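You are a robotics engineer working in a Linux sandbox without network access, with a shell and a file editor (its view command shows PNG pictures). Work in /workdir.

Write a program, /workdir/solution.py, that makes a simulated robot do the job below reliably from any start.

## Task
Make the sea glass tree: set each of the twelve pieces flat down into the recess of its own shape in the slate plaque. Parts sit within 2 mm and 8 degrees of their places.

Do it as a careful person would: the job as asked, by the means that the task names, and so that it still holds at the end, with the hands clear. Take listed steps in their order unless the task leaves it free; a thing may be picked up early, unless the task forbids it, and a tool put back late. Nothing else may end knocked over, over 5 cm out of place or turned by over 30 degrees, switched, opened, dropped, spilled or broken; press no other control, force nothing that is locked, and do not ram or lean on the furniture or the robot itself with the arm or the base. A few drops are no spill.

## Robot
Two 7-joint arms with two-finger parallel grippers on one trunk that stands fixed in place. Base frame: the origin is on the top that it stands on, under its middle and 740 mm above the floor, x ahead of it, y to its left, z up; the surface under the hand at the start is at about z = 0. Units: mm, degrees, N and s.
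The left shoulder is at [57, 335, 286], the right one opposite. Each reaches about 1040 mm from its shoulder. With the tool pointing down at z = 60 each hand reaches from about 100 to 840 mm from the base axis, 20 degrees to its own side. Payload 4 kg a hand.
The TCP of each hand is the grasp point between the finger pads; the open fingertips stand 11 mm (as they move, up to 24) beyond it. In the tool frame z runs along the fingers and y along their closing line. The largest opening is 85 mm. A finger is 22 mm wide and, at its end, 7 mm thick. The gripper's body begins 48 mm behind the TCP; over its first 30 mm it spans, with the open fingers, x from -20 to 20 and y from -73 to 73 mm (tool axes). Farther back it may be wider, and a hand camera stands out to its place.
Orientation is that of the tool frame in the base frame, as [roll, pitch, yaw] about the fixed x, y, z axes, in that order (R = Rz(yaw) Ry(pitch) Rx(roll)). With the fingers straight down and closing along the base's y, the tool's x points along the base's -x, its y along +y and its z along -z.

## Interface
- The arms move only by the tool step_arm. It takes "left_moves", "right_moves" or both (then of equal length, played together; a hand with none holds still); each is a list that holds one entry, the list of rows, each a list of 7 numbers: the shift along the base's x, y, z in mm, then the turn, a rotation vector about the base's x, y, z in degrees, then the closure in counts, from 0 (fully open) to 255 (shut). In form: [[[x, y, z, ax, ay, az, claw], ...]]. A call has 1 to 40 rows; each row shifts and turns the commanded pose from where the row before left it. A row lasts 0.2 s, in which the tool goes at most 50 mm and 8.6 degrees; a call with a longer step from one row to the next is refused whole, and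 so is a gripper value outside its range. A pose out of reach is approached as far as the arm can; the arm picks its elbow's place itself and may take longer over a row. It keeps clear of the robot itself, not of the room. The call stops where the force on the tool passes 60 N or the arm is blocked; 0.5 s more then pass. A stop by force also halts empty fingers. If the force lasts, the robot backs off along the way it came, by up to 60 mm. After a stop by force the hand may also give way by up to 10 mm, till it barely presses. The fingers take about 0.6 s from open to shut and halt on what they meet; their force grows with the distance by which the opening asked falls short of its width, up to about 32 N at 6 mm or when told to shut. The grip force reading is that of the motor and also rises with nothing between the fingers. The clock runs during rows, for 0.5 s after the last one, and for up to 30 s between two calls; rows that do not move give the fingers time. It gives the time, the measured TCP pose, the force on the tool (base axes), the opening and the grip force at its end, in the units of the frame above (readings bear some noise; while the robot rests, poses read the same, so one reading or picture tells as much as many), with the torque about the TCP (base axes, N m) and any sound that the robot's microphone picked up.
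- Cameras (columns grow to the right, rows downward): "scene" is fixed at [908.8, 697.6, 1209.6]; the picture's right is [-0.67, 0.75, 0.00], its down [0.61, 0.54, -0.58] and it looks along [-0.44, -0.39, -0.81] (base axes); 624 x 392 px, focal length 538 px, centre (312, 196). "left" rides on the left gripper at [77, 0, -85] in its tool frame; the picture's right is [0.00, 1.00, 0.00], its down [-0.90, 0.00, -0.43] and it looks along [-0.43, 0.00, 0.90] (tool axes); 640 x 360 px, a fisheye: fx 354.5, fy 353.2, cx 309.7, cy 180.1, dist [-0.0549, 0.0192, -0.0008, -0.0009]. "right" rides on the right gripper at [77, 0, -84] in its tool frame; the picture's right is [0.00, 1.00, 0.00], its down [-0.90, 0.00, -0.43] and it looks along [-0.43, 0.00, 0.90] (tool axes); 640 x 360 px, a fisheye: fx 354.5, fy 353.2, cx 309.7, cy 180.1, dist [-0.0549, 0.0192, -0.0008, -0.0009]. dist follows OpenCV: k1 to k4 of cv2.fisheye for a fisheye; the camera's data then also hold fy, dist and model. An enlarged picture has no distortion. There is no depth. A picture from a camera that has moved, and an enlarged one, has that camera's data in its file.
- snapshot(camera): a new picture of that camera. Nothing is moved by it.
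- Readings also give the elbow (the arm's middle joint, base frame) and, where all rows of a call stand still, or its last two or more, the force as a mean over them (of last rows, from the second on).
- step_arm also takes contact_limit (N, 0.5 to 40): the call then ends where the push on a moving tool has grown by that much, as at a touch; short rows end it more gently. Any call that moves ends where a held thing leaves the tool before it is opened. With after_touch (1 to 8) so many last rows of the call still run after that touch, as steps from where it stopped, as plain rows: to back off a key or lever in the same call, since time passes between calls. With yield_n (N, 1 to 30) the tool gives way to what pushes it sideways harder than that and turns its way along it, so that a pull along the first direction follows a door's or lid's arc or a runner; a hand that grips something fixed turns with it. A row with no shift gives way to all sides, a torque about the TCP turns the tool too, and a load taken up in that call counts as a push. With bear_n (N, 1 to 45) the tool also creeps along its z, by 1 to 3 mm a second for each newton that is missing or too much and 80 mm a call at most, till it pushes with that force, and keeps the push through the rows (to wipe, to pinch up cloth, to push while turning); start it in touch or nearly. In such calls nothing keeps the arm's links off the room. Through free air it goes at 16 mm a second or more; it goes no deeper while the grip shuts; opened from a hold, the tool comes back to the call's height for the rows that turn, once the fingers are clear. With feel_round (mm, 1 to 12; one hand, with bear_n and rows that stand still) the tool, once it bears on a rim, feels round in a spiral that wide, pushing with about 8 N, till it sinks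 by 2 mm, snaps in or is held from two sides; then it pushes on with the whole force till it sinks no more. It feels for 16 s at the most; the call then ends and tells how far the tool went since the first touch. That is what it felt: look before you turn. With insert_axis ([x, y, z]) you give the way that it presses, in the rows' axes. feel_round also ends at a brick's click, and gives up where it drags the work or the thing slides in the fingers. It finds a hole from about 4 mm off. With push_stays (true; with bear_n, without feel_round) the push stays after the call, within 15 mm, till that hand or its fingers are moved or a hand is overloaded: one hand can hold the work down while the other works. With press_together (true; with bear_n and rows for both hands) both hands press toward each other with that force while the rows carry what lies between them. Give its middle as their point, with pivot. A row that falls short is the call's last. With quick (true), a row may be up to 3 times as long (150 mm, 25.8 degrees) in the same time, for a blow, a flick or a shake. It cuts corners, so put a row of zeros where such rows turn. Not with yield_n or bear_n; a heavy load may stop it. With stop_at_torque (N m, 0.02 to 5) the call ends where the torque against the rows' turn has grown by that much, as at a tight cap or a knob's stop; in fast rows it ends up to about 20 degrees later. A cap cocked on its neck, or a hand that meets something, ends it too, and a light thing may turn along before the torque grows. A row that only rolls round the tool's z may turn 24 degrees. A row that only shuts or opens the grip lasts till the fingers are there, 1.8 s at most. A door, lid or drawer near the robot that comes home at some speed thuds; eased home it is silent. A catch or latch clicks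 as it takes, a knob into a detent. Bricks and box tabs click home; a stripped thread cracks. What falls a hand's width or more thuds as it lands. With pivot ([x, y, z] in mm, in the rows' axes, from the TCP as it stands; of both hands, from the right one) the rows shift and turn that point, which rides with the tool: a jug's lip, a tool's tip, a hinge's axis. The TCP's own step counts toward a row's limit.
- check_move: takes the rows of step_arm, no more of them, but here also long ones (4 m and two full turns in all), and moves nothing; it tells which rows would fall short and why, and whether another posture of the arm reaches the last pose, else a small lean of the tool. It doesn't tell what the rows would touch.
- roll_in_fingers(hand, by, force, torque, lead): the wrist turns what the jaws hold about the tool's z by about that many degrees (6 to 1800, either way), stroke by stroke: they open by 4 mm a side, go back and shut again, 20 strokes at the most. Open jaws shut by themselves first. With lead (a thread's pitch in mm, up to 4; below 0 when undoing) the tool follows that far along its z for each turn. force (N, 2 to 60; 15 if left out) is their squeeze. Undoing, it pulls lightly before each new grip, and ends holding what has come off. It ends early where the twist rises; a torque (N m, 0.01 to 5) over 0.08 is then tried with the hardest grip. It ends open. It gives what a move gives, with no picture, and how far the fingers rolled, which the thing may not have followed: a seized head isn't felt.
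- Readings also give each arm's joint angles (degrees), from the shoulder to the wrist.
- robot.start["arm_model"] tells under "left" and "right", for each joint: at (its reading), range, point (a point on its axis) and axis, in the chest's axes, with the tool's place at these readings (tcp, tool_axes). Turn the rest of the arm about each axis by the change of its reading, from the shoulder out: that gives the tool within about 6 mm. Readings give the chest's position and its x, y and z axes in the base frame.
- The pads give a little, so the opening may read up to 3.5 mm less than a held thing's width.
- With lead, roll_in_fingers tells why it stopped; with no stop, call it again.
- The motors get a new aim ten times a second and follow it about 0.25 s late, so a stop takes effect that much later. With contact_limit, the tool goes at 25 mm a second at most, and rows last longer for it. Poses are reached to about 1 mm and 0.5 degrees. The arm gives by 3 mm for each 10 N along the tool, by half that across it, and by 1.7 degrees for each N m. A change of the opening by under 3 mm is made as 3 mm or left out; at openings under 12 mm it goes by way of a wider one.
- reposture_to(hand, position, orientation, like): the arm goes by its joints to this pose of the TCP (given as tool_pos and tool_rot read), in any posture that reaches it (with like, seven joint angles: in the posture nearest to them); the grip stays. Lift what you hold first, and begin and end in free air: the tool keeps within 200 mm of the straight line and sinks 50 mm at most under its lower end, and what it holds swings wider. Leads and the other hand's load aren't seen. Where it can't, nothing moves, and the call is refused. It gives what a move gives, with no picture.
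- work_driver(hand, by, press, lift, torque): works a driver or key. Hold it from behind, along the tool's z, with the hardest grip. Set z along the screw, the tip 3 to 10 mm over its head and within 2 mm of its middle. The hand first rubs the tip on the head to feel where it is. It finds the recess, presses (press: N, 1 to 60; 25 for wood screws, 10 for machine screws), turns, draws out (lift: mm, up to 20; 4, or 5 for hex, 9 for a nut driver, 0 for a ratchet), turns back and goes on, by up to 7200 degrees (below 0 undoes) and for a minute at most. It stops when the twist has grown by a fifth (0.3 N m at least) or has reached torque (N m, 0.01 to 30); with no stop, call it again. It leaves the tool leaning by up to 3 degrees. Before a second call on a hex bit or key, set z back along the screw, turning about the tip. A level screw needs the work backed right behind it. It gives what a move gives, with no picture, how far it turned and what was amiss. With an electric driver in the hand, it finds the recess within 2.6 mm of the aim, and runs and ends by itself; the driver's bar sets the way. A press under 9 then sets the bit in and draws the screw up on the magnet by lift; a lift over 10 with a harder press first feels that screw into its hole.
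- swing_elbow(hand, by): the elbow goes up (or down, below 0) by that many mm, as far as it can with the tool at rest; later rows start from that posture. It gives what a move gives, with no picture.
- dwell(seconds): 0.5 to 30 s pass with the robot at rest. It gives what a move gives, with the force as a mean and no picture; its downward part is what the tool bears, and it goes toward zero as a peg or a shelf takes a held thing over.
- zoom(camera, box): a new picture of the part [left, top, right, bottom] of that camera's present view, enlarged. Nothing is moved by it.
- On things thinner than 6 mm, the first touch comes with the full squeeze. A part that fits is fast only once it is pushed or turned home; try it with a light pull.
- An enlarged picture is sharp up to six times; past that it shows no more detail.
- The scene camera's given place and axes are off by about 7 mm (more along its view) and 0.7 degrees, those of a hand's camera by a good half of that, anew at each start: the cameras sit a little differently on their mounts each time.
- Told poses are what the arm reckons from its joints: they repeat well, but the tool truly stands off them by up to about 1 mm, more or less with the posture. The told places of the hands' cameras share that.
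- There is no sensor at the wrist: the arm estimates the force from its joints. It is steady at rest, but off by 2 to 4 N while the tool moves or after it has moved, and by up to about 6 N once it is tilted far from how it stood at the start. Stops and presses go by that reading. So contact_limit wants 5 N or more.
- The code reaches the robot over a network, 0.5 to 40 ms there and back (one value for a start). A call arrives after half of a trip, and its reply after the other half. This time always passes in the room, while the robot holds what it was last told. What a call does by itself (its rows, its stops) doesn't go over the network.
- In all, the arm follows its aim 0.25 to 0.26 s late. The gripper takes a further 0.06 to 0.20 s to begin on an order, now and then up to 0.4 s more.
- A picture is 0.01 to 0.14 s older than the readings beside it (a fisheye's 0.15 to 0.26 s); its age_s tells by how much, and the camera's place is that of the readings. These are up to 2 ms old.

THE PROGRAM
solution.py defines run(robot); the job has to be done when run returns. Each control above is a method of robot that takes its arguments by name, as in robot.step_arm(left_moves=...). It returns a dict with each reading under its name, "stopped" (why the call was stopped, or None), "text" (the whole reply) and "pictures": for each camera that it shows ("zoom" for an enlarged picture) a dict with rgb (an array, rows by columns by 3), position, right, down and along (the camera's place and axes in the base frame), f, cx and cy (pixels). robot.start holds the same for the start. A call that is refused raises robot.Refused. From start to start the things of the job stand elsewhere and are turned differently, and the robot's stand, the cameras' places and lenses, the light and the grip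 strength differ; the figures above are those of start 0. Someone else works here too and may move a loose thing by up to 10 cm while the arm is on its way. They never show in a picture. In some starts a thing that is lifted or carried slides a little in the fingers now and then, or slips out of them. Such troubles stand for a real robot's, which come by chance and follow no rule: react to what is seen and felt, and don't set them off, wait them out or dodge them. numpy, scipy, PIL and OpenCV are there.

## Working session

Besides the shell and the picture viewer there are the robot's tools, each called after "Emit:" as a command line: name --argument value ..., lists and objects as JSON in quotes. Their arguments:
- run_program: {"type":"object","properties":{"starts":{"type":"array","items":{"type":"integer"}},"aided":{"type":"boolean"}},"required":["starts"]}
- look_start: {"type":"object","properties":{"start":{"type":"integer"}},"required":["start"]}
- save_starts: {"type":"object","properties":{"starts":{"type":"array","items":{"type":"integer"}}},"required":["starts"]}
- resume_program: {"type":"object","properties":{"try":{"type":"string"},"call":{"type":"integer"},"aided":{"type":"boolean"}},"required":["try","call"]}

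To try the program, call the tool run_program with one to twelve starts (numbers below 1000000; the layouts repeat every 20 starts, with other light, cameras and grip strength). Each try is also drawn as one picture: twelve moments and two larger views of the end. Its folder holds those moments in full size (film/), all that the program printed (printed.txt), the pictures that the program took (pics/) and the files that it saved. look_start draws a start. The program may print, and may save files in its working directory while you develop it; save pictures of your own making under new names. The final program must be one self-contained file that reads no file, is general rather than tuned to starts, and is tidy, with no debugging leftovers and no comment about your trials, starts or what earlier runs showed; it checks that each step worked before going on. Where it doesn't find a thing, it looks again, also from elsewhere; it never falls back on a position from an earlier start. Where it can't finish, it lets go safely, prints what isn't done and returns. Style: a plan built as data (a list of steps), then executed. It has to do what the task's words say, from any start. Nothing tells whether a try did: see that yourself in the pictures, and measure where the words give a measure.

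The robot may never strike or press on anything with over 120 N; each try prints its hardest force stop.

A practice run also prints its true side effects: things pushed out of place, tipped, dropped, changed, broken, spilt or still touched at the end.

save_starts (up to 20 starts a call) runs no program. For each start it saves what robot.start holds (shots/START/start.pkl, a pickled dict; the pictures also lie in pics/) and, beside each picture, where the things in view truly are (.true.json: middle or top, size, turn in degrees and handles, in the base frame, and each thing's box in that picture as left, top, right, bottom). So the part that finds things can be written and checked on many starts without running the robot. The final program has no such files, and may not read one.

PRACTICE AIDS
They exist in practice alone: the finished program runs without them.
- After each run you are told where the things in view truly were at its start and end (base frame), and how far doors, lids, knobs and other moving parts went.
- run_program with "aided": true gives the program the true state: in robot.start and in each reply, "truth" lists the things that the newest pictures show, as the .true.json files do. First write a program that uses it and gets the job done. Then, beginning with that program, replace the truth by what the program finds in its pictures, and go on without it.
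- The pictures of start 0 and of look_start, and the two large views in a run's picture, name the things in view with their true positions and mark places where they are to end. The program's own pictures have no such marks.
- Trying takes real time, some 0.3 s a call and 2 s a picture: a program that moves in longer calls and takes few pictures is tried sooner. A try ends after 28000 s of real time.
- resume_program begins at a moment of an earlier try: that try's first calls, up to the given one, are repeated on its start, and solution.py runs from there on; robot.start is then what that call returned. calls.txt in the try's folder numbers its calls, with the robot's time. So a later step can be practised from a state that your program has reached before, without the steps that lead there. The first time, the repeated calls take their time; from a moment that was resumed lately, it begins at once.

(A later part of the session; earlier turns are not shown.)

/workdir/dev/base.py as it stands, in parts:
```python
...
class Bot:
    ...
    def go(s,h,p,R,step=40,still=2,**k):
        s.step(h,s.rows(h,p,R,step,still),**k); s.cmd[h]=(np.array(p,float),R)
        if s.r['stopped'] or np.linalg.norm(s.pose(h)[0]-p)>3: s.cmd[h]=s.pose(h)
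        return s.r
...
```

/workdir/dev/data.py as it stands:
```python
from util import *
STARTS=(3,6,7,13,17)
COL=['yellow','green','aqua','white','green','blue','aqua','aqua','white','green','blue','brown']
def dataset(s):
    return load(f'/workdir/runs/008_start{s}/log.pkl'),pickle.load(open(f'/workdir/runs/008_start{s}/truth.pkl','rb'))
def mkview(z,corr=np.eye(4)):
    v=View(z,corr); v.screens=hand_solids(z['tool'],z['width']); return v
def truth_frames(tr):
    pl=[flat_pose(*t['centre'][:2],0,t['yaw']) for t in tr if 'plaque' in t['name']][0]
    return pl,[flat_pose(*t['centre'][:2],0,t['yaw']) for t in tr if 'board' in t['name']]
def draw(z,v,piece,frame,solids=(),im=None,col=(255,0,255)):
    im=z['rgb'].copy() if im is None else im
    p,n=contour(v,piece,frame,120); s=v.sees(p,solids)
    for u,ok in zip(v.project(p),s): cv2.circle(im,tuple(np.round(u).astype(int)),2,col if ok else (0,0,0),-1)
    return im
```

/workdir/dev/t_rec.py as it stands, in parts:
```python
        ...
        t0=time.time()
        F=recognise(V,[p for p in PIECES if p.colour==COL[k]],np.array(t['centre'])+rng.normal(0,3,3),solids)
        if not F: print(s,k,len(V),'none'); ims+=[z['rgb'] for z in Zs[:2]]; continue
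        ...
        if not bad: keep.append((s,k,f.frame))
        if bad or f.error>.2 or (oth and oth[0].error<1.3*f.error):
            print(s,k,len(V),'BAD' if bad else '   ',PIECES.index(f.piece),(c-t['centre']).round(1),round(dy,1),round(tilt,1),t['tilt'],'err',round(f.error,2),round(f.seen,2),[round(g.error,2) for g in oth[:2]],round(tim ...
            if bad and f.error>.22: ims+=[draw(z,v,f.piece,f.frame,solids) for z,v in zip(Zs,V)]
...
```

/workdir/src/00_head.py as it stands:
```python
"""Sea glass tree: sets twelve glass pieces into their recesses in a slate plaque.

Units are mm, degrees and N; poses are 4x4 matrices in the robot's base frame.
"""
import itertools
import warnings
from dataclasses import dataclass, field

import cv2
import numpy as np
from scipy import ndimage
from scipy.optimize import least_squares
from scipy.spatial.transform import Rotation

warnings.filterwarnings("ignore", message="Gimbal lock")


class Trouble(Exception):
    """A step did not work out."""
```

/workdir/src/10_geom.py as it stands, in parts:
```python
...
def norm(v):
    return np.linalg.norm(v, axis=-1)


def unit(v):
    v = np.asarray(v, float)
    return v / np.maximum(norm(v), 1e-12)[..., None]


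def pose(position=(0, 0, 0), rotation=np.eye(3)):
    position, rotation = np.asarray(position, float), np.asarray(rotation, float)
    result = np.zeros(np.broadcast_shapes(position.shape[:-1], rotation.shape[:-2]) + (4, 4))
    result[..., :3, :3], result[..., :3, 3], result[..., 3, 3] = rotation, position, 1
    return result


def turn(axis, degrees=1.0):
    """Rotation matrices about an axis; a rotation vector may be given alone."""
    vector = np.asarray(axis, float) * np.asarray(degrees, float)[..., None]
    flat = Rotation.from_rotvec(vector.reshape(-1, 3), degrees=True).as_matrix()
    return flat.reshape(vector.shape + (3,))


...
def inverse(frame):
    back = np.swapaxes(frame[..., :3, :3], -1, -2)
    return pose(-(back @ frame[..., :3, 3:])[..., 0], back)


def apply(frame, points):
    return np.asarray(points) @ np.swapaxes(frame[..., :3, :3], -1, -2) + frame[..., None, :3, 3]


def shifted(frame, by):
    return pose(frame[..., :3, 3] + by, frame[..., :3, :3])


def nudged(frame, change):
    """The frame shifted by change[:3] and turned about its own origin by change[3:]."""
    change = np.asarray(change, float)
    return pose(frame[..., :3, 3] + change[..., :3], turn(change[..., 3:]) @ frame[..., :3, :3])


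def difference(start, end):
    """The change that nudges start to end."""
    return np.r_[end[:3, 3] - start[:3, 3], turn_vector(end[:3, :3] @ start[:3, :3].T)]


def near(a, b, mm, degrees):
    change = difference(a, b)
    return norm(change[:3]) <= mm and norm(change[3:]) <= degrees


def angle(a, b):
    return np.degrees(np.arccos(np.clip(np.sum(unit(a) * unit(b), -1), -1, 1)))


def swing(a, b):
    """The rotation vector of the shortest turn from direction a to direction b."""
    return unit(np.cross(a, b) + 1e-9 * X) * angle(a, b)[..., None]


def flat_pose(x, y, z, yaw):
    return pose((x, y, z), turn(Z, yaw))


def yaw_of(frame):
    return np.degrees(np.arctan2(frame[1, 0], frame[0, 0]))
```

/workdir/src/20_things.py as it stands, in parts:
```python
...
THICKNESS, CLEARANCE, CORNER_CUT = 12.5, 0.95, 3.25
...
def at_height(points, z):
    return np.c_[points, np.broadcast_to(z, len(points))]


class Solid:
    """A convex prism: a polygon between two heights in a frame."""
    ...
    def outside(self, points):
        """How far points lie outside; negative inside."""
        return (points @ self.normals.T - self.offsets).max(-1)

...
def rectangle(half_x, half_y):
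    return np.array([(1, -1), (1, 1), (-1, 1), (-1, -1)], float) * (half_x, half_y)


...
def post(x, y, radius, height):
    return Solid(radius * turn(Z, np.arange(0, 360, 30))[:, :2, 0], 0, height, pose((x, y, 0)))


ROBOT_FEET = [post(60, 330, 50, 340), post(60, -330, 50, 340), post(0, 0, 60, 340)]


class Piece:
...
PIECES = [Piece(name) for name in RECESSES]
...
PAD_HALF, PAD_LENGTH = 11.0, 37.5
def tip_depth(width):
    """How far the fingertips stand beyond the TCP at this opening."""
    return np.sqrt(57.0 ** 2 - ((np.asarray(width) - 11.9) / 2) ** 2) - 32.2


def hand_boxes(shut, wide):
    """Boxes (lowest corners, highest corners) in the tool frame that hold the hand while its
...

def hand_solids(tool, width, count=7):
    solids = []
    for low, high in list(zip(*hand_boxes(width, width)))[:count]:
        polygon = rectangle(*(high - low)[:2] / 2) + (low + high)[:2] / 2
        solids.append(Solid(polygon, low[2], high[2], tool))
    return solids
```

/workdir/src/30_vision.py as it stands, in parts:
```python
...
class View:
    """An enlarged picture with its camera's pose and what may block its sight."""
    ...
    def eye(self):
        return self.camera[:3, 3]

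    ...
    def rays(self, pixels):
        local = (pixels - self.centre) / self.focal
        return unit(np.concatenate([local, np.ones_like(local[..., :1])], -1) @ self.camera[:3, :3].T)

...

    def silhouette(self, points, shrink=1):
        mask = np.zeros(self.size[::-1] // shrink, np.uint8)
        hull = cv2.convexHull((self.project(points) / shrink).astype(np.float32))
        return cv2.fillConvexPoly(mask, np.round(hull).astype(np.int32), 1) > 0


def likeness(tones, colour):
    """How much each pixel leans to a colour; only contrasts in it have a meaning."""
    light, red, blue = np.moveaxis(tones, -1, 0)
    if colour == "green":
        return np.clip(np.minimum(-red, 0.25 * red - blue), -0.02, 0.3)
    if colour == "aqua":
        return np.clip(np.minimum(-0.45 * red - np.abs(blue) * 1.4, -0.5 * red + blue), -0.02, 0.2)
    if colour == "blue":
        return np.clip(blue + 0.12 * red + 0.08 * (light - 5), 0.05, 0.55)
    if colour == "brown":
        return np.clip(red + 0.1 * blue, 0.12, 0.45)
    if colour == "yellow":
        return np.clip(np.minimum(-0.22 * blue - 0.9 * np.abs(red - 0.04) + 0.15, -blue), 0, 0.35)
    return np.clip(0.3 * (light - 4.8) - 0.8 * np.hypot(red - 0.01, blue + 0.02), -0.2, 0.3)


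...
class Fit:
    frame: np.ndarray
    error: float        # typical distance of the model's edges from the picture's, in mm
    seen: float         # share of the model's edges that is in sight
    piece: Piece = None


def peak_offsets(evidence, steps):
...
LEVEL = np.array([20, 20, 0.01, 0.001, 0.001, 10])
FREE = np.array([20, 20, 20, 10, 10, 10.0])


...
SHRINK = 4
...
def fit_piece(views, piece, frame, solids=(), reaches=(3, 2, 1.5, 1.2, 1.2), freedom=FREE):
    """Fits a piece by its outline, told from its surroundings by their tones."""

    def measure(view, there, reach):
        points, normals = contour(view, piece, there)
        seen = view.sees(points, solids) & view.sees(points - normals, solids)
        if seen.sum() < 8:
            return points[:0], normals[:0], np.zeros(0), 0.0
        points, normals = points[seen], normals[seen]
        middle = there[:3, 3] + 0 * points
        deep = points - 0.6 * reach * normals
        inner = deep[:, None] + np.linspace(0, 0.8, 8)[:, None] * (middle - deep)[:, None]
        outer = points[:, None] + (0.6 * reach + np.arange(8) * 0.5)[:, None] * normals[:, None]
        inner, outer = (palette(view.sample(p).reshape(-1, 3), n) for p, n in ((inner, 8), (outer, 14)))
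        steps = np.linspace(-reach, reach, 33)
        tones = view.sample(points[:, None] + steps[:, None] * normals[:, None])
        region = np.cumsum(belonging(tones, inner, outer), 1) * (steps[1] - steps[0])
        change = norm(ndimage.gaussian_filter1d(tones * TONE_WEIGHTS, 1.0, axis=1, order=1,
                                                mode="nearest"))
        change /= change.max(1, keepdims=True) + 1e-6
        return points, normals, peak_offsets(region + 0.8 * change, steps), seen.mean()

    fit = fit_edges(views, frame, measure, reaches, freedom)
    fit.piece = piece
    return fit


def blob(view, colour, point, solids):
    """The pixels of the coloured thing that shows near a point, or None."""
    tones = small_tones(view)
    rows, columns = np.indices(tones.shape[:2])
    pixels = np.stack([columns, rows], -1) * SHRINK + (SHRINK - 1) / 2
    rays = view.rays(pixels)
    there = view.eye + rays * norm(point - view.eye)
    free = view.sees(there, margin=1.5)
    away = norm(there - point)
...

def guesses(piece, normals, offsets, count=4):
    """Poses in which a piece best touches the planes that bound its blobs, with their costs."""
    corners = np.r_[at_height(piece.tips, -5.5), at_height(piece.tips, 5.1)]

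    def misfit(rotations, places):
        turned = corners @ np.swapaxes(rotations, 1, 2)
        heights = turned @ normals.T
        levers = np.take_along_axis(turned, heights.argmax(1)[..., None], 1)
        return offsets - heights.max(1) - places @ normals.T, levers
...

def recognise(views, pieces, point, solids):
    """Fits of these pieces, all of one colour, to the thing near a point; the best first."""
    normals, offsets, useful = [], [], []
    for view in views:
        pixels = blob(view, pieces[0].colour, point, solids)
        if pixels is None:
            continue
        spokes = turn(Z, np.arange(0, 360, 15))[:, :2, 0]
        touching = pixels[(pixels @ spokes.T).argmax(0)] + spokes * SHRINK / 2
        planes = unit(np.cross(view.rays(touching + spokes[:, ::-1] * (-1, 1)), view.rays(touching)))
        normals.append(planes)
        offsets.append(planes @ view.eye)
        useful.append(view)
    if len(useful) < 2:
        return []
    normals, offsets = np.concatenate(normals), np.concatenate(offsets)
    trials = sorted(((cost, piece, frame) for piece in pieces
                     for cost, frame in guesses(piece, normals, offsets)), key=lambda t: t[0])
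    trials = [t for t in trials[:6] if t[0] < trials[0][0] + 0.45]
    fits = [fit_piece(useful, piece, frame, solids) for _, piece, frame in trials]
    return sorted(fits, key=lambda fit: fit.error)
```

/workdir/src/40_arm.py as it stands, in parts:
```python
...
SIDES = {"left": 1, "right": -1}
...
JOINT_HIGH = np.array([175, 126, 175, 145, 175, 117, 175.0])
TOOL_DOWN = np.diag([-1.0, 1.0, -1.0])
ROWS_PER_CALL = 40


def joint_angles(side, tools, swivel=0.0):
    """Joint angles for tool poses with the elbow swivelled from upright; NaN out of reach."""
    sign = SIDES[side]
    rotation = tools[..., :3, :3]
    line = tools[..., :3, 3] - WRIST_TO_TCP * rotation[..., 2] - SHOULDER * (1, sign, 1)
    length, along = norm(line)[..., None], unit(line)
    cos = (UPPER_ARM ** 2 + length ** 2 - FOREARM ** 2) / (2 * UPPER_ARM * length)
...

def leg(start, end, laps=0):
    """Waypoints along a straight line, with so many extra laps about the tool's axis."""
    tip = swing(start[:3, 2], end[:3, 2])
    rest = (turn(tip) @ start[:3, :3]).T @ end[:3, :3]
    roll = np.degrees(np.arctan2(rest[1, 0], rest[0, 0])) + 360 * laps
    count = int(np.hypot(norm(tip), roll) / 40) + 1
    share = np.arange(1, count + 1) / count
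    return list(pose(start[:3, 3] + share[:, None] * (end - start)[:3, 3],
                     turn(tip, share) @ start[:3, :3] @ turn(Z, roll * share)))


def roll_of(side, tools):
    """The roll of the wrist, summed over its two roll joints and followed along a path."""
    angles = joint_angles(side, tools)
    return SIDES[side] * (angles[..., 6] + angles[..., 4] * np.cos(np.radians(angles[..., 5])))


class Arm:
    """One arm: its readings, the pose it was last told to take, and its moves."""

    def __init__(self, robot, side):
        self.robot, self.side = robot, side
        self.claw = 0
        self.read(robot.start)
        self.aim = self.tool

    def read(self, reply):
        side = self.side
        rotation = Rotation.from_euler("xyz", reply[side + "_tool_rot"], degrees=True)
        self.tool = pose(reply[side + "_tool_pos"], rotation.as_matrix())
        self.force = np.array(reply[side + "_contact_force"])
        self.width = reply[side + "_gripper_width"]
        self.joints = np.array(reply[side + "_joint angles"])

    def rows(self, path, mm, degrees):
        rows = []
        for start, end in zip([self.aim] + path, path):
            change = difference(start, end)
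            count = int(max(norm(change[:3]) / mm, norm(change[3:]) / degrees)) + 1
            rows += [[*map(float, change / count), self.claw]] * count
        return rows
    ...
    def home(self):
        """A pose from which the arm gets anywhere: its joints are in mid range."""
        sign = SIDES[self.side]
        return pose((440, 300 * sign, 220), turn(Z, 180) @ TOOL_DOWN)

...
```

View /workdir/pics/a.png

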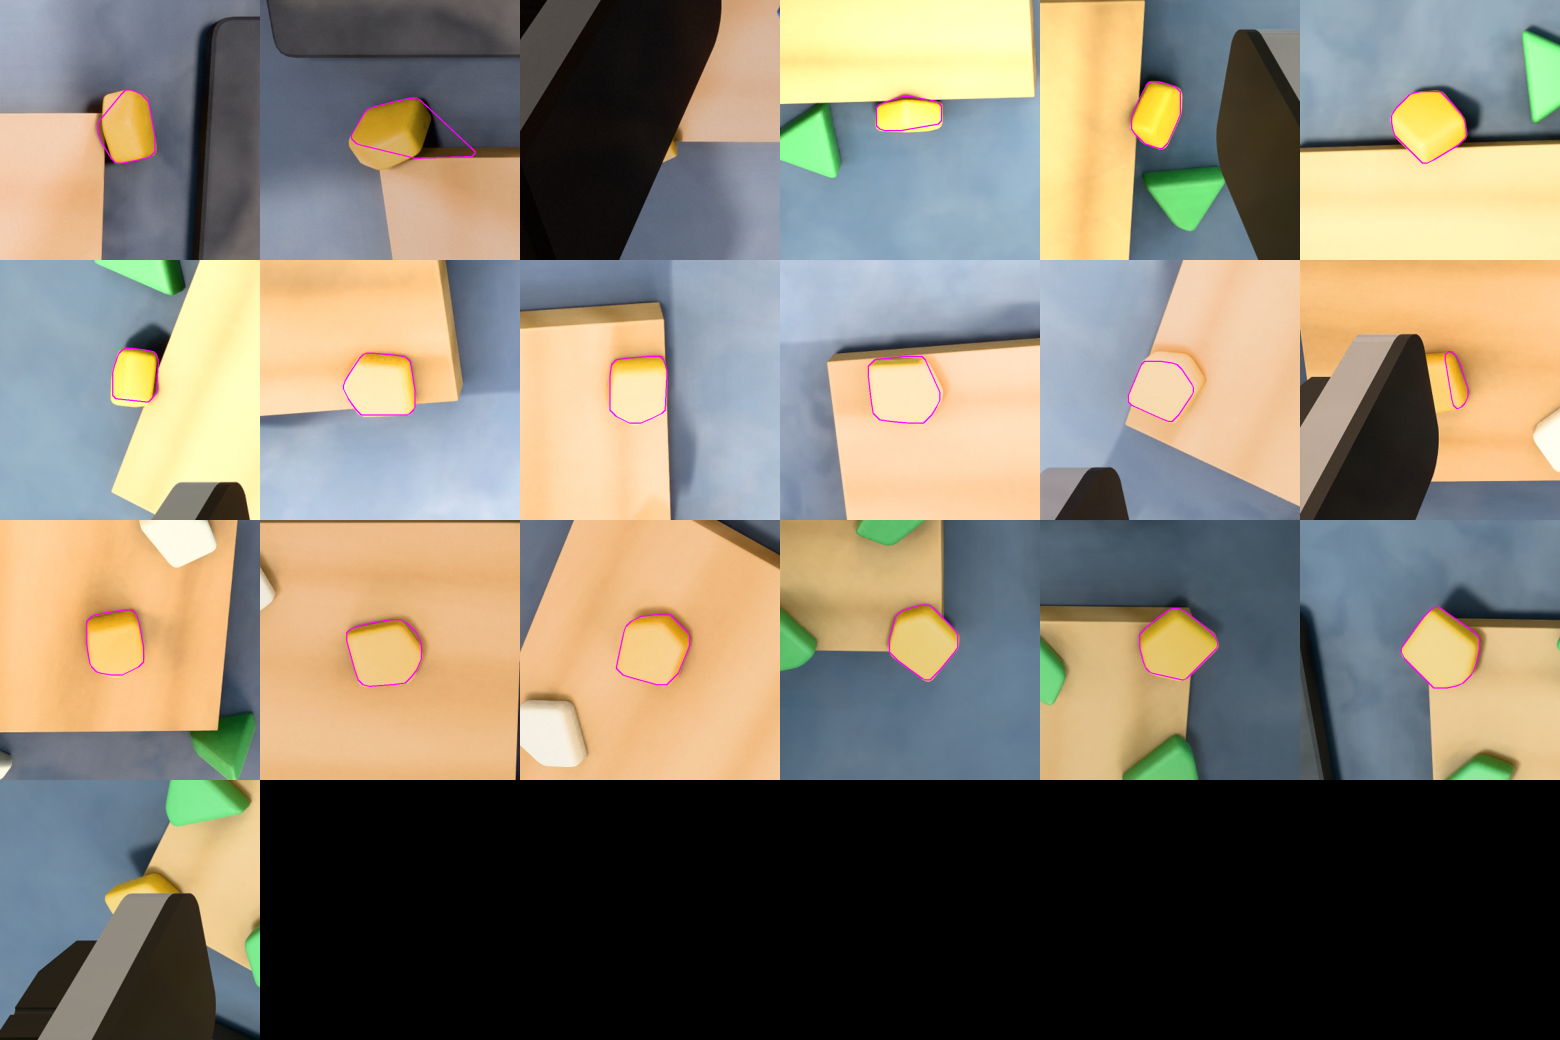

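```bash
cd /workdir && python3 - <<'E'
s=open('src/20_things.py').read()
s=s.replace('''ROBOT_FEET = [post(60, 330, 50, 340), post(60, -330, 50, 340), post(0, 0, 60, 340)]
''','''ROBOT_FEET = [post(60, 330, 50, 340), post(60, -330, 50, 340), post(0, 0, 60, 340)]
TABLE = Solid(rectangle(2000, 2000), -500, 0)
''')
s=s.replace('''def hand_solids(tool, width, count=7):
    solids = []
    for low, high in list(zip(*hand_boxes(width, width)))[:count]:
        polygon = rectangle(*(high - low)[:2] / 2) + (low + high)[:2] / 2
        solids.append(Solid(polygon, low[2], high[2], tool))
    return solids
''','''def hand_solids(tool, width, gap=0.0):
    solids = []
    for low, high in zip(*hand_boxes(width, width + 2 * gap)):
        polygon = rectangle(*(high - low)[:2] / 2) + (low + high)[:2] / 2
        solids.append(Solid(polygon, low[2], high[2], tool))
    return solids


def lowest(tools, boxes):
    """The height of the hand's lowest point at each tool pose."""
    up = tools[..., None, 2, :3]
    return tools[..., 2, 3] + np.minimum(boxes[0] * up, boxes[1] * up).sum(-1).min(-1)


def clearance(tools, boxes, solids, enough=8.0):
    """How far the hand at least stays from the solids at each tool pose, up to enough."""
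    shape = (len(tools), *boxes.shape[-2:])
    middle, half = (np.broadcast_to((boxes[1] + sign * boxes[0]) / 2, shape) for sign in (1, -1))
    back, room = inverse(tools), np.full(len(tools), enough)
    for solid in solids:
        away = norm(np.maximum(np.abs(apply(back, [solid.middle]) - middle) - half, 0)).min(1)
        close = np.flatnonzero((away < solid.radius + enough) & (room > 0))
        if len(close) == 0:
            continue
        rotations = tools[close, :3, :3]
        crossed = np.cross((solid.edges @ rotations)[:, :, None], np.eye(3)).reshape(len(close), -1, 3)
        axes = np.concatenate([np.broadcast_to(np.eye(3), rotations.shape), solid.normals @ rotations,
                               unit(crossed)], 1).swapaxes(1, 2)
        heights = apply(back[close], solid.corners) @ axes
        centres = middle[close] @ axes
        gaps = np.maximum(centres - heights.max(1)[:, None], heights.min(1)[:, None] - centres)
        room[close] = np.minimum(room[close], (gaps - half[close] @ np.abs(axes)).max(2).min(1))
    return room
''')
open('src/20_things.py','w').write(s)

s=open('src/10_geom.py').read()
s=s.replace('''def nudged(frame, change):''','''def backed(tool, by):
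    """The tool drawn back along its fingers."""
    return shifted(tool, -by * tool[..., :3, 2])


def nudged(frame, change):''')
s=s.replace('''def yaw_of(frame):
    return np.degrees(np.arctan2(frame[1, 0], frame[0, 0]))
''','''def yaw_of(frame):
    return np.degrees(np.arctan2(frame[1, 0], frame[0, 0]))


def combinations(*values):
    """One array for each list of values; together they run through all combinations."""
    return np.array(list(itertools.product(*values)), float).T
''')
open('src/10_geom.py','w').write(s)

s=open('src/30_vision.py').read()
s=s.replace('''    piece: Piece = None
''','''    piece: Piece = None
    doubt: float = 0.0  # the error, and what else speaks against this pose
''')
s=s.replace('''FREE = np.array([20, 20, 20, 10, 10, 10.0])
''','''RESTING = np.array([20, 20, 0.3, 0.05, 0.05, 10])
FREE = np.array([20, 20, 20, 10, 10, 10.0])
''')
a=s.index('def recognise(')
s=s[:a]+'''def resting_pose(piece, frame, supports):
    """The pose near this one in which the piece lies on a face or stands on a side, or None."""
    downs = np.r_[[Z, -Z], at_height(piece.normals, 0)]
    leans = angle(downs @ frame[:3, :3].T, -Z) / np.where(downs[:, 2] == 0, 22, 35)
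    down, (x, y, z) = downs[leans.argmin()], frame[:3, 3]
    level = max(solid.corners[:, 2].max() for solid in supports if solid.outside(np.array([x, y, 1])) < 2)
    height = level + (piece.skin @ down).max()
    if leans.min() > 1 or abs(z - height) > 7:
        return None
    return pose((x, y, height), turn(swing(frame[:3, :3] @ down, -Z)) @ frame[:3, :3])


def gap_below(piece, frame, supports):
    """How far the piece floats clear of its supports; negative where it is sunk into one."""
    skin = apply(frame, piece.skin)
    return min(solid.outside(skin).min() for solid in supports)


def recognise(views, pieces, point, supports, solids):
    """Fits of these pieces, all of one colour, to the thing near a point; the best first."""
    normals, offsets = [], []
    for view in views:
        pixels = blob(view, pieces[0].colour, point)
        if pixels is not None:
            spokes = turn(Z, np.arange(0, 360, 15))[:, :2, 0]
            touching = pixels[(pixels @ spokes.T).argmax(0)] + spokes * SHRINK / 2
            normals.append(unit(np.cross(view.rays(touching + spokes[:, ::-1] * (-1, 1)), view.rays(touching))))
            offsets.append(normals[-1] @ view.eye)
    if len(normals) < 2:
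        return []
    normals, offsets = np.concatenate(normals), np.concatenate(offsets)
    trials = sorted(((cost, piece, frame) for piece in pieces
                     for cost, frame in guesses(piece, normals, offsets)), key=lambda t: t[0])
    fits = []
    for cost, piece, frame in trials[:7]:
        if cost > trials[0][0] + 0.5:
            break
        free = fit_piece(views, piece, frame, solids)
        free.doubt = 1.2 * free.error + 0.04 * np.clip(abs(gap_below(piece, free.frame, supports)) - 1.5, 0, 2.5)
        resting = resting_pose(piece, free.frame, supports)
        if resting is not None:
            rested = fit_piece(views, piece, resting, solids, freedom=RESTING)
            free = min(free, rested, key=lambda fit: fit.doubt)
        fits.append(free)
    return sorted(fits, key=lambda fit: fit.doubt)


'''
s=s.replace('''    fit.piece = piece
''','''    fit.piece, fit.doubt = piece, fit.error
''')
s=s.replace('def blob(view, colour, point, solids):','def blob(view, colour, point):')
s=s.replace('def guesses(piece, normals, offsets, count=4):','def guesses(piece, normals, offsets, count=5):')
a=s.index('    def silhouette('); b=s.index('def likeness(')
s=s[:a].rstrip()+'\n\n\n'+s[b:]
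open('src/30_vision.py','w').write(s)

s=open('src/40_arm.py').read()
s=s[:s.index('def leg(')]
s=s.replace('''TOOL_DOWN = np.diag([-1.0, 1.0, -1.0])
ROWS_PER_CALL = 40
''','''TOOL_DOWN = np.diag([-1.0, 1.0, -1.0])
ROWS_PER_CALL = 40
SHUT, WIDEST = 255, 85.3
TRAVEL_HEIGHT = 75      # of the hand's lowest point: over everything on the table
TOUCH = 7               # N: the push at which a guarded move ends

# A hand's camera in the tool frame, and its fisheye lens.
MOUNT = pose((77.5, 0, -84.3), np.array([(0, 1, 0), (-0.9025, 0, -0.4307), (-0.4307, 0, 0.9025)]).T)
LENS_FOCAL, LENS_CENTRE, LENS_SIZE = 354.0, np.array([309.7, 180.1]), np.array([640, 360])
''')
s+='''def leg(start, end, laps=0):
    """Waypoints along a straight line, with so many extra laps about the tool's axis."""
    tip = swing(start[:3, 2], end[:3, 2])
    rest = (turn(tip) @ start[:3, :3]).T @ end[:3, :3]
    roll = yaw_of(rest) + 360 * laps
    count = int(max(np.hypot(norm(tip), roll) / 33, norm((end - start)[:3, 3]) / 135)) + 1
    share = np.arange(1, count + 1) / count
    return list(pose(start[:3, 3] + share[:, None] * (end - start)[:3, 3],
                     turn(tip, share) @ start[:3, :3] @ turn(Z, roll * share)))


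def refined(start, path):
    return np.array([nudged(a, difference(a, b) * share)
                     for a, b in zip([start] + path, path) for share in (0.25, 0.5, 0.75, 1)])


def camera_pose(position, axis, roll):
    """The tool poses that put a hand's camera at these places, looking along these axes."""
    looking_down = turn(Z, roll) @ np.array([(0, 1, 0), (1, 0, 0), (0, 0, -1.0)]).T
    return pose(position, turn(swing(-Z, axis)) @ looking_down) @ inverse(MOUNT)


class Arm:
    """One arm with its gripper and camera."""

    def __init__(self, robot, side):
        self.robot, self.side, self.sign = robot, side, SIDES[side]
        self.claw = 0
        self.correction = np.eye(4)     # from the camera's told pose to its true one
        self.piece = self.grasp = None  # what the hand holds, and how
        self.home = pose((440, 300 * self.sign, 220), turn(Z, 180) @ TOOL_DOWN)
        self.parking = pose((330, 660 * self.sign, 250), turn(Z, 180 + 50 * self.sign) @ TOOL_DOWN)
        self.read(robot.start)

    def read(self, reply):
        side = self.side
        rotation = Rotation.from_euler("xyz", reply[side + "_tool_rot"], degrees=True)
        self.tool = pose(reply[side + "_tool_pos"], rotation.as_matrix())
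        self.width = reply[side + "_gripper_width"]
        self.joints = np.array(reply[side + "_joint angles"])

    def solids(self):
        return hand_solids(self.tool, self.width)

    def held_frame(self):
        return self.tool @ inverse(self.grasp.tools[0])

    def look(self, point, span):
        """An enlarged picture of about span mm around a point."""
        local = apply(inverse(self.tool @ MOUNT @ self.correction), [point])[0]
        off_axis = np.radians(angle(local, Z))
        pixel = LENS_CENTRE + LENS_FOCAL * off_axis * (1 - 0.05 * off_axis ** 2) * unit(local[:2])
        return self.zoom(pixel, min(LENS_FOCAL * span / 2 / norm(local), LENS_SIZE[1] / 2))

    def zoom(self, pixel, half):
        pixel = np.clip(pixel, half, LENS_SIZE - half)
        box = np.clip(np.r_[pixel - half, pixel + half], 0, np.tile(LENS_SIZE, 2))
        picture = self.robot.zoom(camera=self.side, box=box.tolist())["pictures"]["zoom"]
        return View(picture, self.correction, self.solids()[:7])

    def rows(self, path, mm, degrees):
        """Rows from where the tool is through the waypoints, rounded as the controller does."""
        rows, now = [], self.tool
        for end in path:
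            change = difference(now, end)
            count = int(np.ceil(max(norm(change[:3]) / mm, norm(change[3:]) / degrees) - 1e-3))
            for left in range(count, 0, -1):
                change = difference(now, end) / left
                change = np.r_[change[:3].round(1), change[3:].round(2)]
                rows.append([*change.tolist(), self.claw])
                now = nudged(now, change)
        return rows

    def still(self, count):
        return [[0.0] * 6 + [self.claw]] * count

    def play(self, rows, **options):
        """Runs rows; tells whether they all ran, without a touch or a block."""
        for first in range(0, len(rows), ROWS_PER_CALL):
            moves = {self.side + "_moves": [rows[first:first + ROWS_PER_CALL]]}
            reply = self.robot.step_arm(**moves, **options)
            self.read(reply)
            if reply["stopped"]:
                return False
        return True

    def follow(self, path, mm=46):
        """Moves through waypoints and comes to rest."""
        if not (self.play(self.rows(path, mm, 8.4) + self.still(3)) and near(self.tool, path[-1], 6, 3)):
            raise Trouble(f"the {self.side} arm stopped short")

    def settle(self, goal):
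        """Moves to a pose nearby and corrects what the arm misses it by."""
        self.follow([goal], mm=20)
        for _ in range(2):
            if not near(self.tool, goal, 0.45, 0.4):
                self.play(self.rows([goal], 20, 8.4) + self.still(1))

    def feel(self, goal):
        """Moves slowly till the goal or a touch; tells how many mm were left to go."""
        way = unit((goal - self.tool)[:3, 3])
        self.play(self.rows([goal], 3, 2) + self.still(1), contact_limit=TOUCH)
        return float((goal - self.tool)[:3, 3] @ way)

    def reaches(self, path):
        try:
            reply = self.robot.check_move(**{self.side + "_moves": [self.rows(path, 2000, 60) or self.still(1)]})
        except self.robot.Refused:
            return False
        return "fall short" not in reply["text"]

    def ways(self, start, end, last_joint=0.0):
        """The two ways round from start to end, the one that spares the last joint first."""

        def strain(way):
            last = joint_angles(self.side, np.r_[[start], refined(start, way)])[:, 6]
            last = np.unwrap(np.r_[last_joint, last[np.isfinite(last)]], period=360)
            return max(abs(last[-1]), 170) + len(way) / 10

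        return sorted(sorted((leg(start, end, laps) for laps in (-1, 0, 1)), key=len)[:2], key=strain)

    def route(self, goal, then, obstacles):
        """Waypoints over the things on the table to a goal, from which the arm can go on
        through the poses in then; None if there are none."""
        boxes = hand_boxes(10, WIDEST)

        def raised(tool):
            return shifted(tool, Z * max(TRAVEL_HEIGHT - lowest(tool, boxes), 0))

        rise, over = raised(self.tool), raised(goal)
        middles = self.ways(rise, over, self.joints[6])
        middles += [way + self.ways(self.home, over)[0] for way in self.ways(rise, self.home, self.joints[6])]
        for middle in middles:
            middle = [raised(tool) for tool in middle]
            own = hand_boxes(self.width, max(self.width, WIDEST - self.claw / 3))
            if (clearance(refined(rise, middle), own, obstacles).min() > 1
                    and self.reaches([rise, *middle, goal, *then])):
                return [rise, *middle, goal]
        return None

    def unwind(self):
        """Takes the home pose by the joints, in the posture that has the most room."""
        orientation = Rotation.from_matrix(self.home[:3, :3]).as_euler("xyz", degrees=True)
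        try:
            self.read(self.robot.reposture_to(
                hand=self.side, position=self.home[:3, 3].tolist(), orientation=orientation.tolist(),
                like=joint_angles(self.side, self.home).tolist()))
        except self.robot.Refused:
            pass

    def set_opening(self, width):
        """Sets the opening that the next rows ask for."""
        self.claw = int(np.clip(round((WIDEST - width) * 3), 0, SHUT))

    def open_to(self, width):
        self.set_opening(width)
        self.play(self.still(4))


'''
open('src/40_arm.py','w').write(s)
E
cat > src/50_grasps.py <<'E'
# ---------------------------------------------------------------- ways to hold a piece


@dataclass
class Grasps:
    """Tool poses in a piece's frame, with the width held and how unsure each hold is."""
    tools: np.ndarray
    widths: np.ndarray
    flaws: np.ndarray

    def __getitem__(self, which):
        which = np.atleast_1d(which)
        return Grasps(self.tools[which], self.widths[which], self.flaws[which])

    def boxes(self, gap):
        """The hand's boxes as its fingers go from the piece to gap mm off it."""
        return hand_boxes(self.widths, self.widths + 2 * gap)


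def grasps_at(centre, closing, approach, shift, depth, width, flaws):
    """Grasps whose fingertips go depth beyond a centre, with the pads shifted aside."""
    closing = np.broadcast_to(closing, approach.shape)
    aside = np.cross(closing, approach)
    places = centre + shift[:, None] * aside + (depth - tip_depth(width))[:, None] * approach
    tools = pose(places, np.stack([aside, closing, approach], -1))
    return Grasps(tools, np.full(len(tools), width), flaws)[np.isfinite(flaws)]


def edge_grasps(piece, closing):
    """Grasps across the piece's rim, the pads closing along this direction in its plane."""
    across = np.cross(closing, Z)
    along, aside = piece.outline @ closing[:2], piece.outline @ across[:2]
    spans = [aside[sign * along > (sign * along).max() - 0.03] for sign in (1, -1)]
    low, high = max(span.min() for span in spans), min(span.max() for span in spans)
    width, middle = np.ptp(along), (low + high) / 2
    skew = np.degrees(np.arctan2(max(low - high, 0), width))
    backing = max(min(middle - span.min(), span.max() - middle) for span in spans)
    flaw = 0.8 * np.clip(1 - backing / 2.5, 0, 1) + (skew / 12) ** 2
    tilt, shift, depth = combinations(range(-180, 180, 15), (-7, -3.5, 0, 3.5, 7), (-0.7, 0.8, 2.2, 4.5, 8))
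    approach = turn(closing, tilt) @ -Z
    heights = np.arange(-5.25, 4.8, 0.25)
    covers, offsets = [], []
    for sign in (1, -1):
        line = sign * max(low - high, 0) / 2 * across + heights[:, None] * Z
        sideways = np.abs(np.cross(closing, approach) @ line.T - shift[:, None])
        covered = (sideways < PAD_HALF - 2) & (approach @ line.T < depth[:, None])
        covers.append(0.25 * covered.sum(1))
        offsets.append((sideways * covered).sum(1) / np.maximum(covered.sum(1), 1))
    cover = np.min(covers, 0)
    flaws = (flaw + 0.45 * np.maximum(5.5 - cover, 0) + 0.03 * np.maximum(8 - cover, 0)
             + (np.max(offsets, 0) / 11) ** 2 + 0.6 * np.abs(approach @ across))
    flaws[(cover < 3) | (skew > 24)] = np.inf
    centre = (along.max() + along.min()) / 2 * closing + middle * across
    return grasps_at(centre, closing, approach, shift, depth, width, flaws)


def face_grasps(piece):
    """Grasps with a pad on each of the piece's faces."""
    points = combinations(range(-30, 31), range(-30, 31), [0]).T
    points = points[piece.solid(np.eye(4)).outside(points) < -2]
    heading, shift, depth = combinations(range(0, 360, 10), (-8, -4, 0, 4, 8), (-6, -3, 0, 3, 7))
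    approach = turn(Z, heading) @ X
    covered = ((np.abs(np.cross(Z, approach) @ points.T - shift[:, None]) < PAD_HALF - 1)
               & (approach @ points.T < depth[:, None] - 1))
    area = covered.sum(1)
    flaws = np.maximum(150 - area, 0) / 90 + norm(covered @ points) / np.maximum(area, 1) / 25
    flaws[area < 40] = np.inf
    return grasps_at(np.zeros(3), Z, approach, shift, depth, THICKNESS, flaws)


@functools.lru_cache(maxsize=2)
def all_grasps(piece):
    closings = np.r_[at_height(piece.normals, 0), turn(Z, np.arange(0, 180, 7.5)) @ X]
    parts = [edge_grasps(piece, closing) for closing in closings] + [face_grasps(piece)]
    tools, widths, flaws = (np.concatenate([getattr(part, name) for part in parts])
                            for name in ("tools", "widths", "flaws"))
    return Grasps(np.r_[tools, tools @ flat_pose(0, 0, 0, 180)], np.tile(widths, 2), np.tile(flaws, 2))


E
sed -i 's/^import itertools/import functools\nimport itertools/' src/00_head.py
./build.sh; cd dev; sed -i 's/v.screens=hand_solids(z\[.tool.\],z\[.width.\])/v.screens=hand_solids(z["tool"],z["width"])[:7]/' data.py
sed -i 's/rng.normal(0,3,3),solids)/rng.normal(0,3,3),[TABLE]+solids[:3],solids)/; s/round(g.error,2) for g in oth/round(g.doubt,2) for g in oth/; s/oth\[0\].error<1.3\*f.error/oth[0].doubt<1.3*f.doubt/' t_rec.py; python3 t_rec.py; python3 - <<'E'
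from util import *
for k,p in enumerate(PIECES):
    t=time.time(); G=all_grasps(p); top=(G.tools[:,2,2]<-.999)
    g=G[top]; o=np.argsort(g.flaws); seen={}
    for i in o:
        a=int(round(yaw_of(g.tools[i][:,[1,0,2,3]])))%180
        if a not in seen and g.flaws[i]<1.2: seen[a]=(round(float(g.flaws[i]),1),int(g.widths[i]))
    print(k,len(G.flaws),round(time.time()-t,2),seen)
E
```

```text
0 5 1 none
3 0 3 BAD 0 [ 3.4 -0.3 -0.9] -113.8 56.1 64 err 0.34 0.67 [np.float64(0.61), np.float64(0.65)] 0.3
3 3 4     3 [0.2 1.4 0.1] 0.0 90.0 90 err 0.22 0.92 [0.34, np.float64(0.6)] 0.6
3 6 3 BAD 6 [0.3 0.5 1.3] 0.1 176.0 180 err 0.12 1.0 [0.4, 0.41] 0.7
13 11 3     11 [-1.3 -0.2  0.4] 0.4 90.0 90 err 0.23 0.94 [0.31, 0.32] 0.5
17 4 4 BAD 4 [-1.6  1.5  0.4] 0.4 90.0 90 err 0.18 0.92 [0.42] 0.5
68
0 25040 0.03 {156: (0.0, 31), 135: (0.0, 30), 97: (0.1, 34), 98: (0.1, 34), 34: (0.3, 27), 150: (0.6, 31), 42: (0.6, 27), 105: (0.7, 34), 38: (0.8, 27), 0: (0.8, 32), 82: (0.8, 35), 90: (0.9, 35), 172: (0.9, 32), 173: (0.9, 32), 142: (0.9, 31), 112: (1.2, 34), 8: (1.2, 32), 7: (1.2, 32)}
1 20728 0.03 {89: (0.0, 31), 28: (0.0, 35), 149: (0.0, 35), 128: (0.8, 38), 45: (0.8, 36), 0: (0.8, 40), 53: (0.9, 36), 61: (0.9, 35), 120: (1.0, 37), 38: (1.0, 36), 172: (1.0, 40), 173: (1.0, 40)}
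2 19210 0.02 {95: (0.0, 27), 148: (0.0, 28), 38: (0.8, 41), 120: (0.9, 30), 174: (0.9, 31), 85: (0.9, 28), 128: (0.9, 30), 173: (1.0, 31), 172: (1.0, 31), 30: (1.1, 41), 112: (1.1, 29), 90: (1.1, 28)}
3 17436 0.02 {93: (0.0, 24), 0: (0.2, 40), 61: (0.6, 26), 68: (0.8, 26), 158: (0.8, 43), 157: (0.8, 43), 8: (0.8, 40), 7: (0.8, 40), 150: (0.9, 43), 15: (1.1, 39)}
4 16066 0.02 {137: (0.0, 25), 96: (0.7, 29), 98: (0.8, 29), 93: (0.8, 29), 105: (0.8, 29), 38: (0.9, 46), 45: (1.0, 46), 2: (1.0, 37), 112: (1.2, 28), 0: (1.2, 36)}
5 15486 0.02 {7: (0.0, 38), 83: (0.0, 19), 82: (0.0, 19), 15: (0.8, 38), 157: (0.8, 42), 158: (0.8, 42), 90: (0.9, 20), 3: (0.9, 38), 150: (0.9, 42), 22: (0.9, 38), 8: (1.1, 38)}
6 29736 0.03 {87: (0.0, 29), 34: (0.0, 33), 131: (0.0, 29), 9: (0.0, 34), 147: (0.6, 30), 15: (0.8, 34), 0: (0.8, 34), 45: (0.8, 33), 38: (0.8, 33), 142: (0.9, 30), 112: (0.9, 30), 8: (0.9, 34), 7: (0.9, 34), 105: (0.9, 30), 172: (1.0, 33), 173: (1.0, 33), 22: (1.0, 34), 75: (1.0, 30), 135: (1.0, 29), 53: (1.0, 33), 98: (1.1, 30), 82: (1.1, 29)}
7 17016 0.02 {81: (0.0, 24), 135: (0.1, 35), 172: (0.8, 43), 173: (0.8, 43), 4: (0.8, 42), 128: (0.8, 35), 7: (0.9, 42), 8: (0.9, 42), 0: (1.0, 42), 165: (1.1, 42)}
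8 21430 0.03 {98: (0.0, 27), 0: (0.0, 29), 132: (0.2, 29), 128: (0.7, 29), 157: (0.8, 31), 158: (0.8, 31), 45: (0.8, 38), 150: (0.9, 30), 120: (0.9, 29), 165: (0.9, 31), 38: (1.0, 38)}
9 18614 0.03 {83: (0.0, 24), 172: (0.8, 38), 173: (0.8, 38), 103: (0.8, 25), 98: (0.9, 25), 165: (1.0, 38), 147: (1.1, 36), 0: (1.1, 38), 49: (1.1, 29)}
10 17330 0.02 {42: (0.0, 28), 90: (0.0, 29), 176: (0.7, 38), 68: (0.8, 31), 142: (0.8, 44), 0: (0.9, 38), 75: (1.0, 31), 150: (1.0, 44)}
11 18060 0.02 {159: (0.0, 35), 91: (0.0, 23), 16: (0.0, 36), 0: (0.8, 37), 38: (0.9, 38), 142: (0.9, 36), 8: (0.9, 37), 7: (0.9, 37), 150: (0.9, 36), 30: (1.0, 38)}
```

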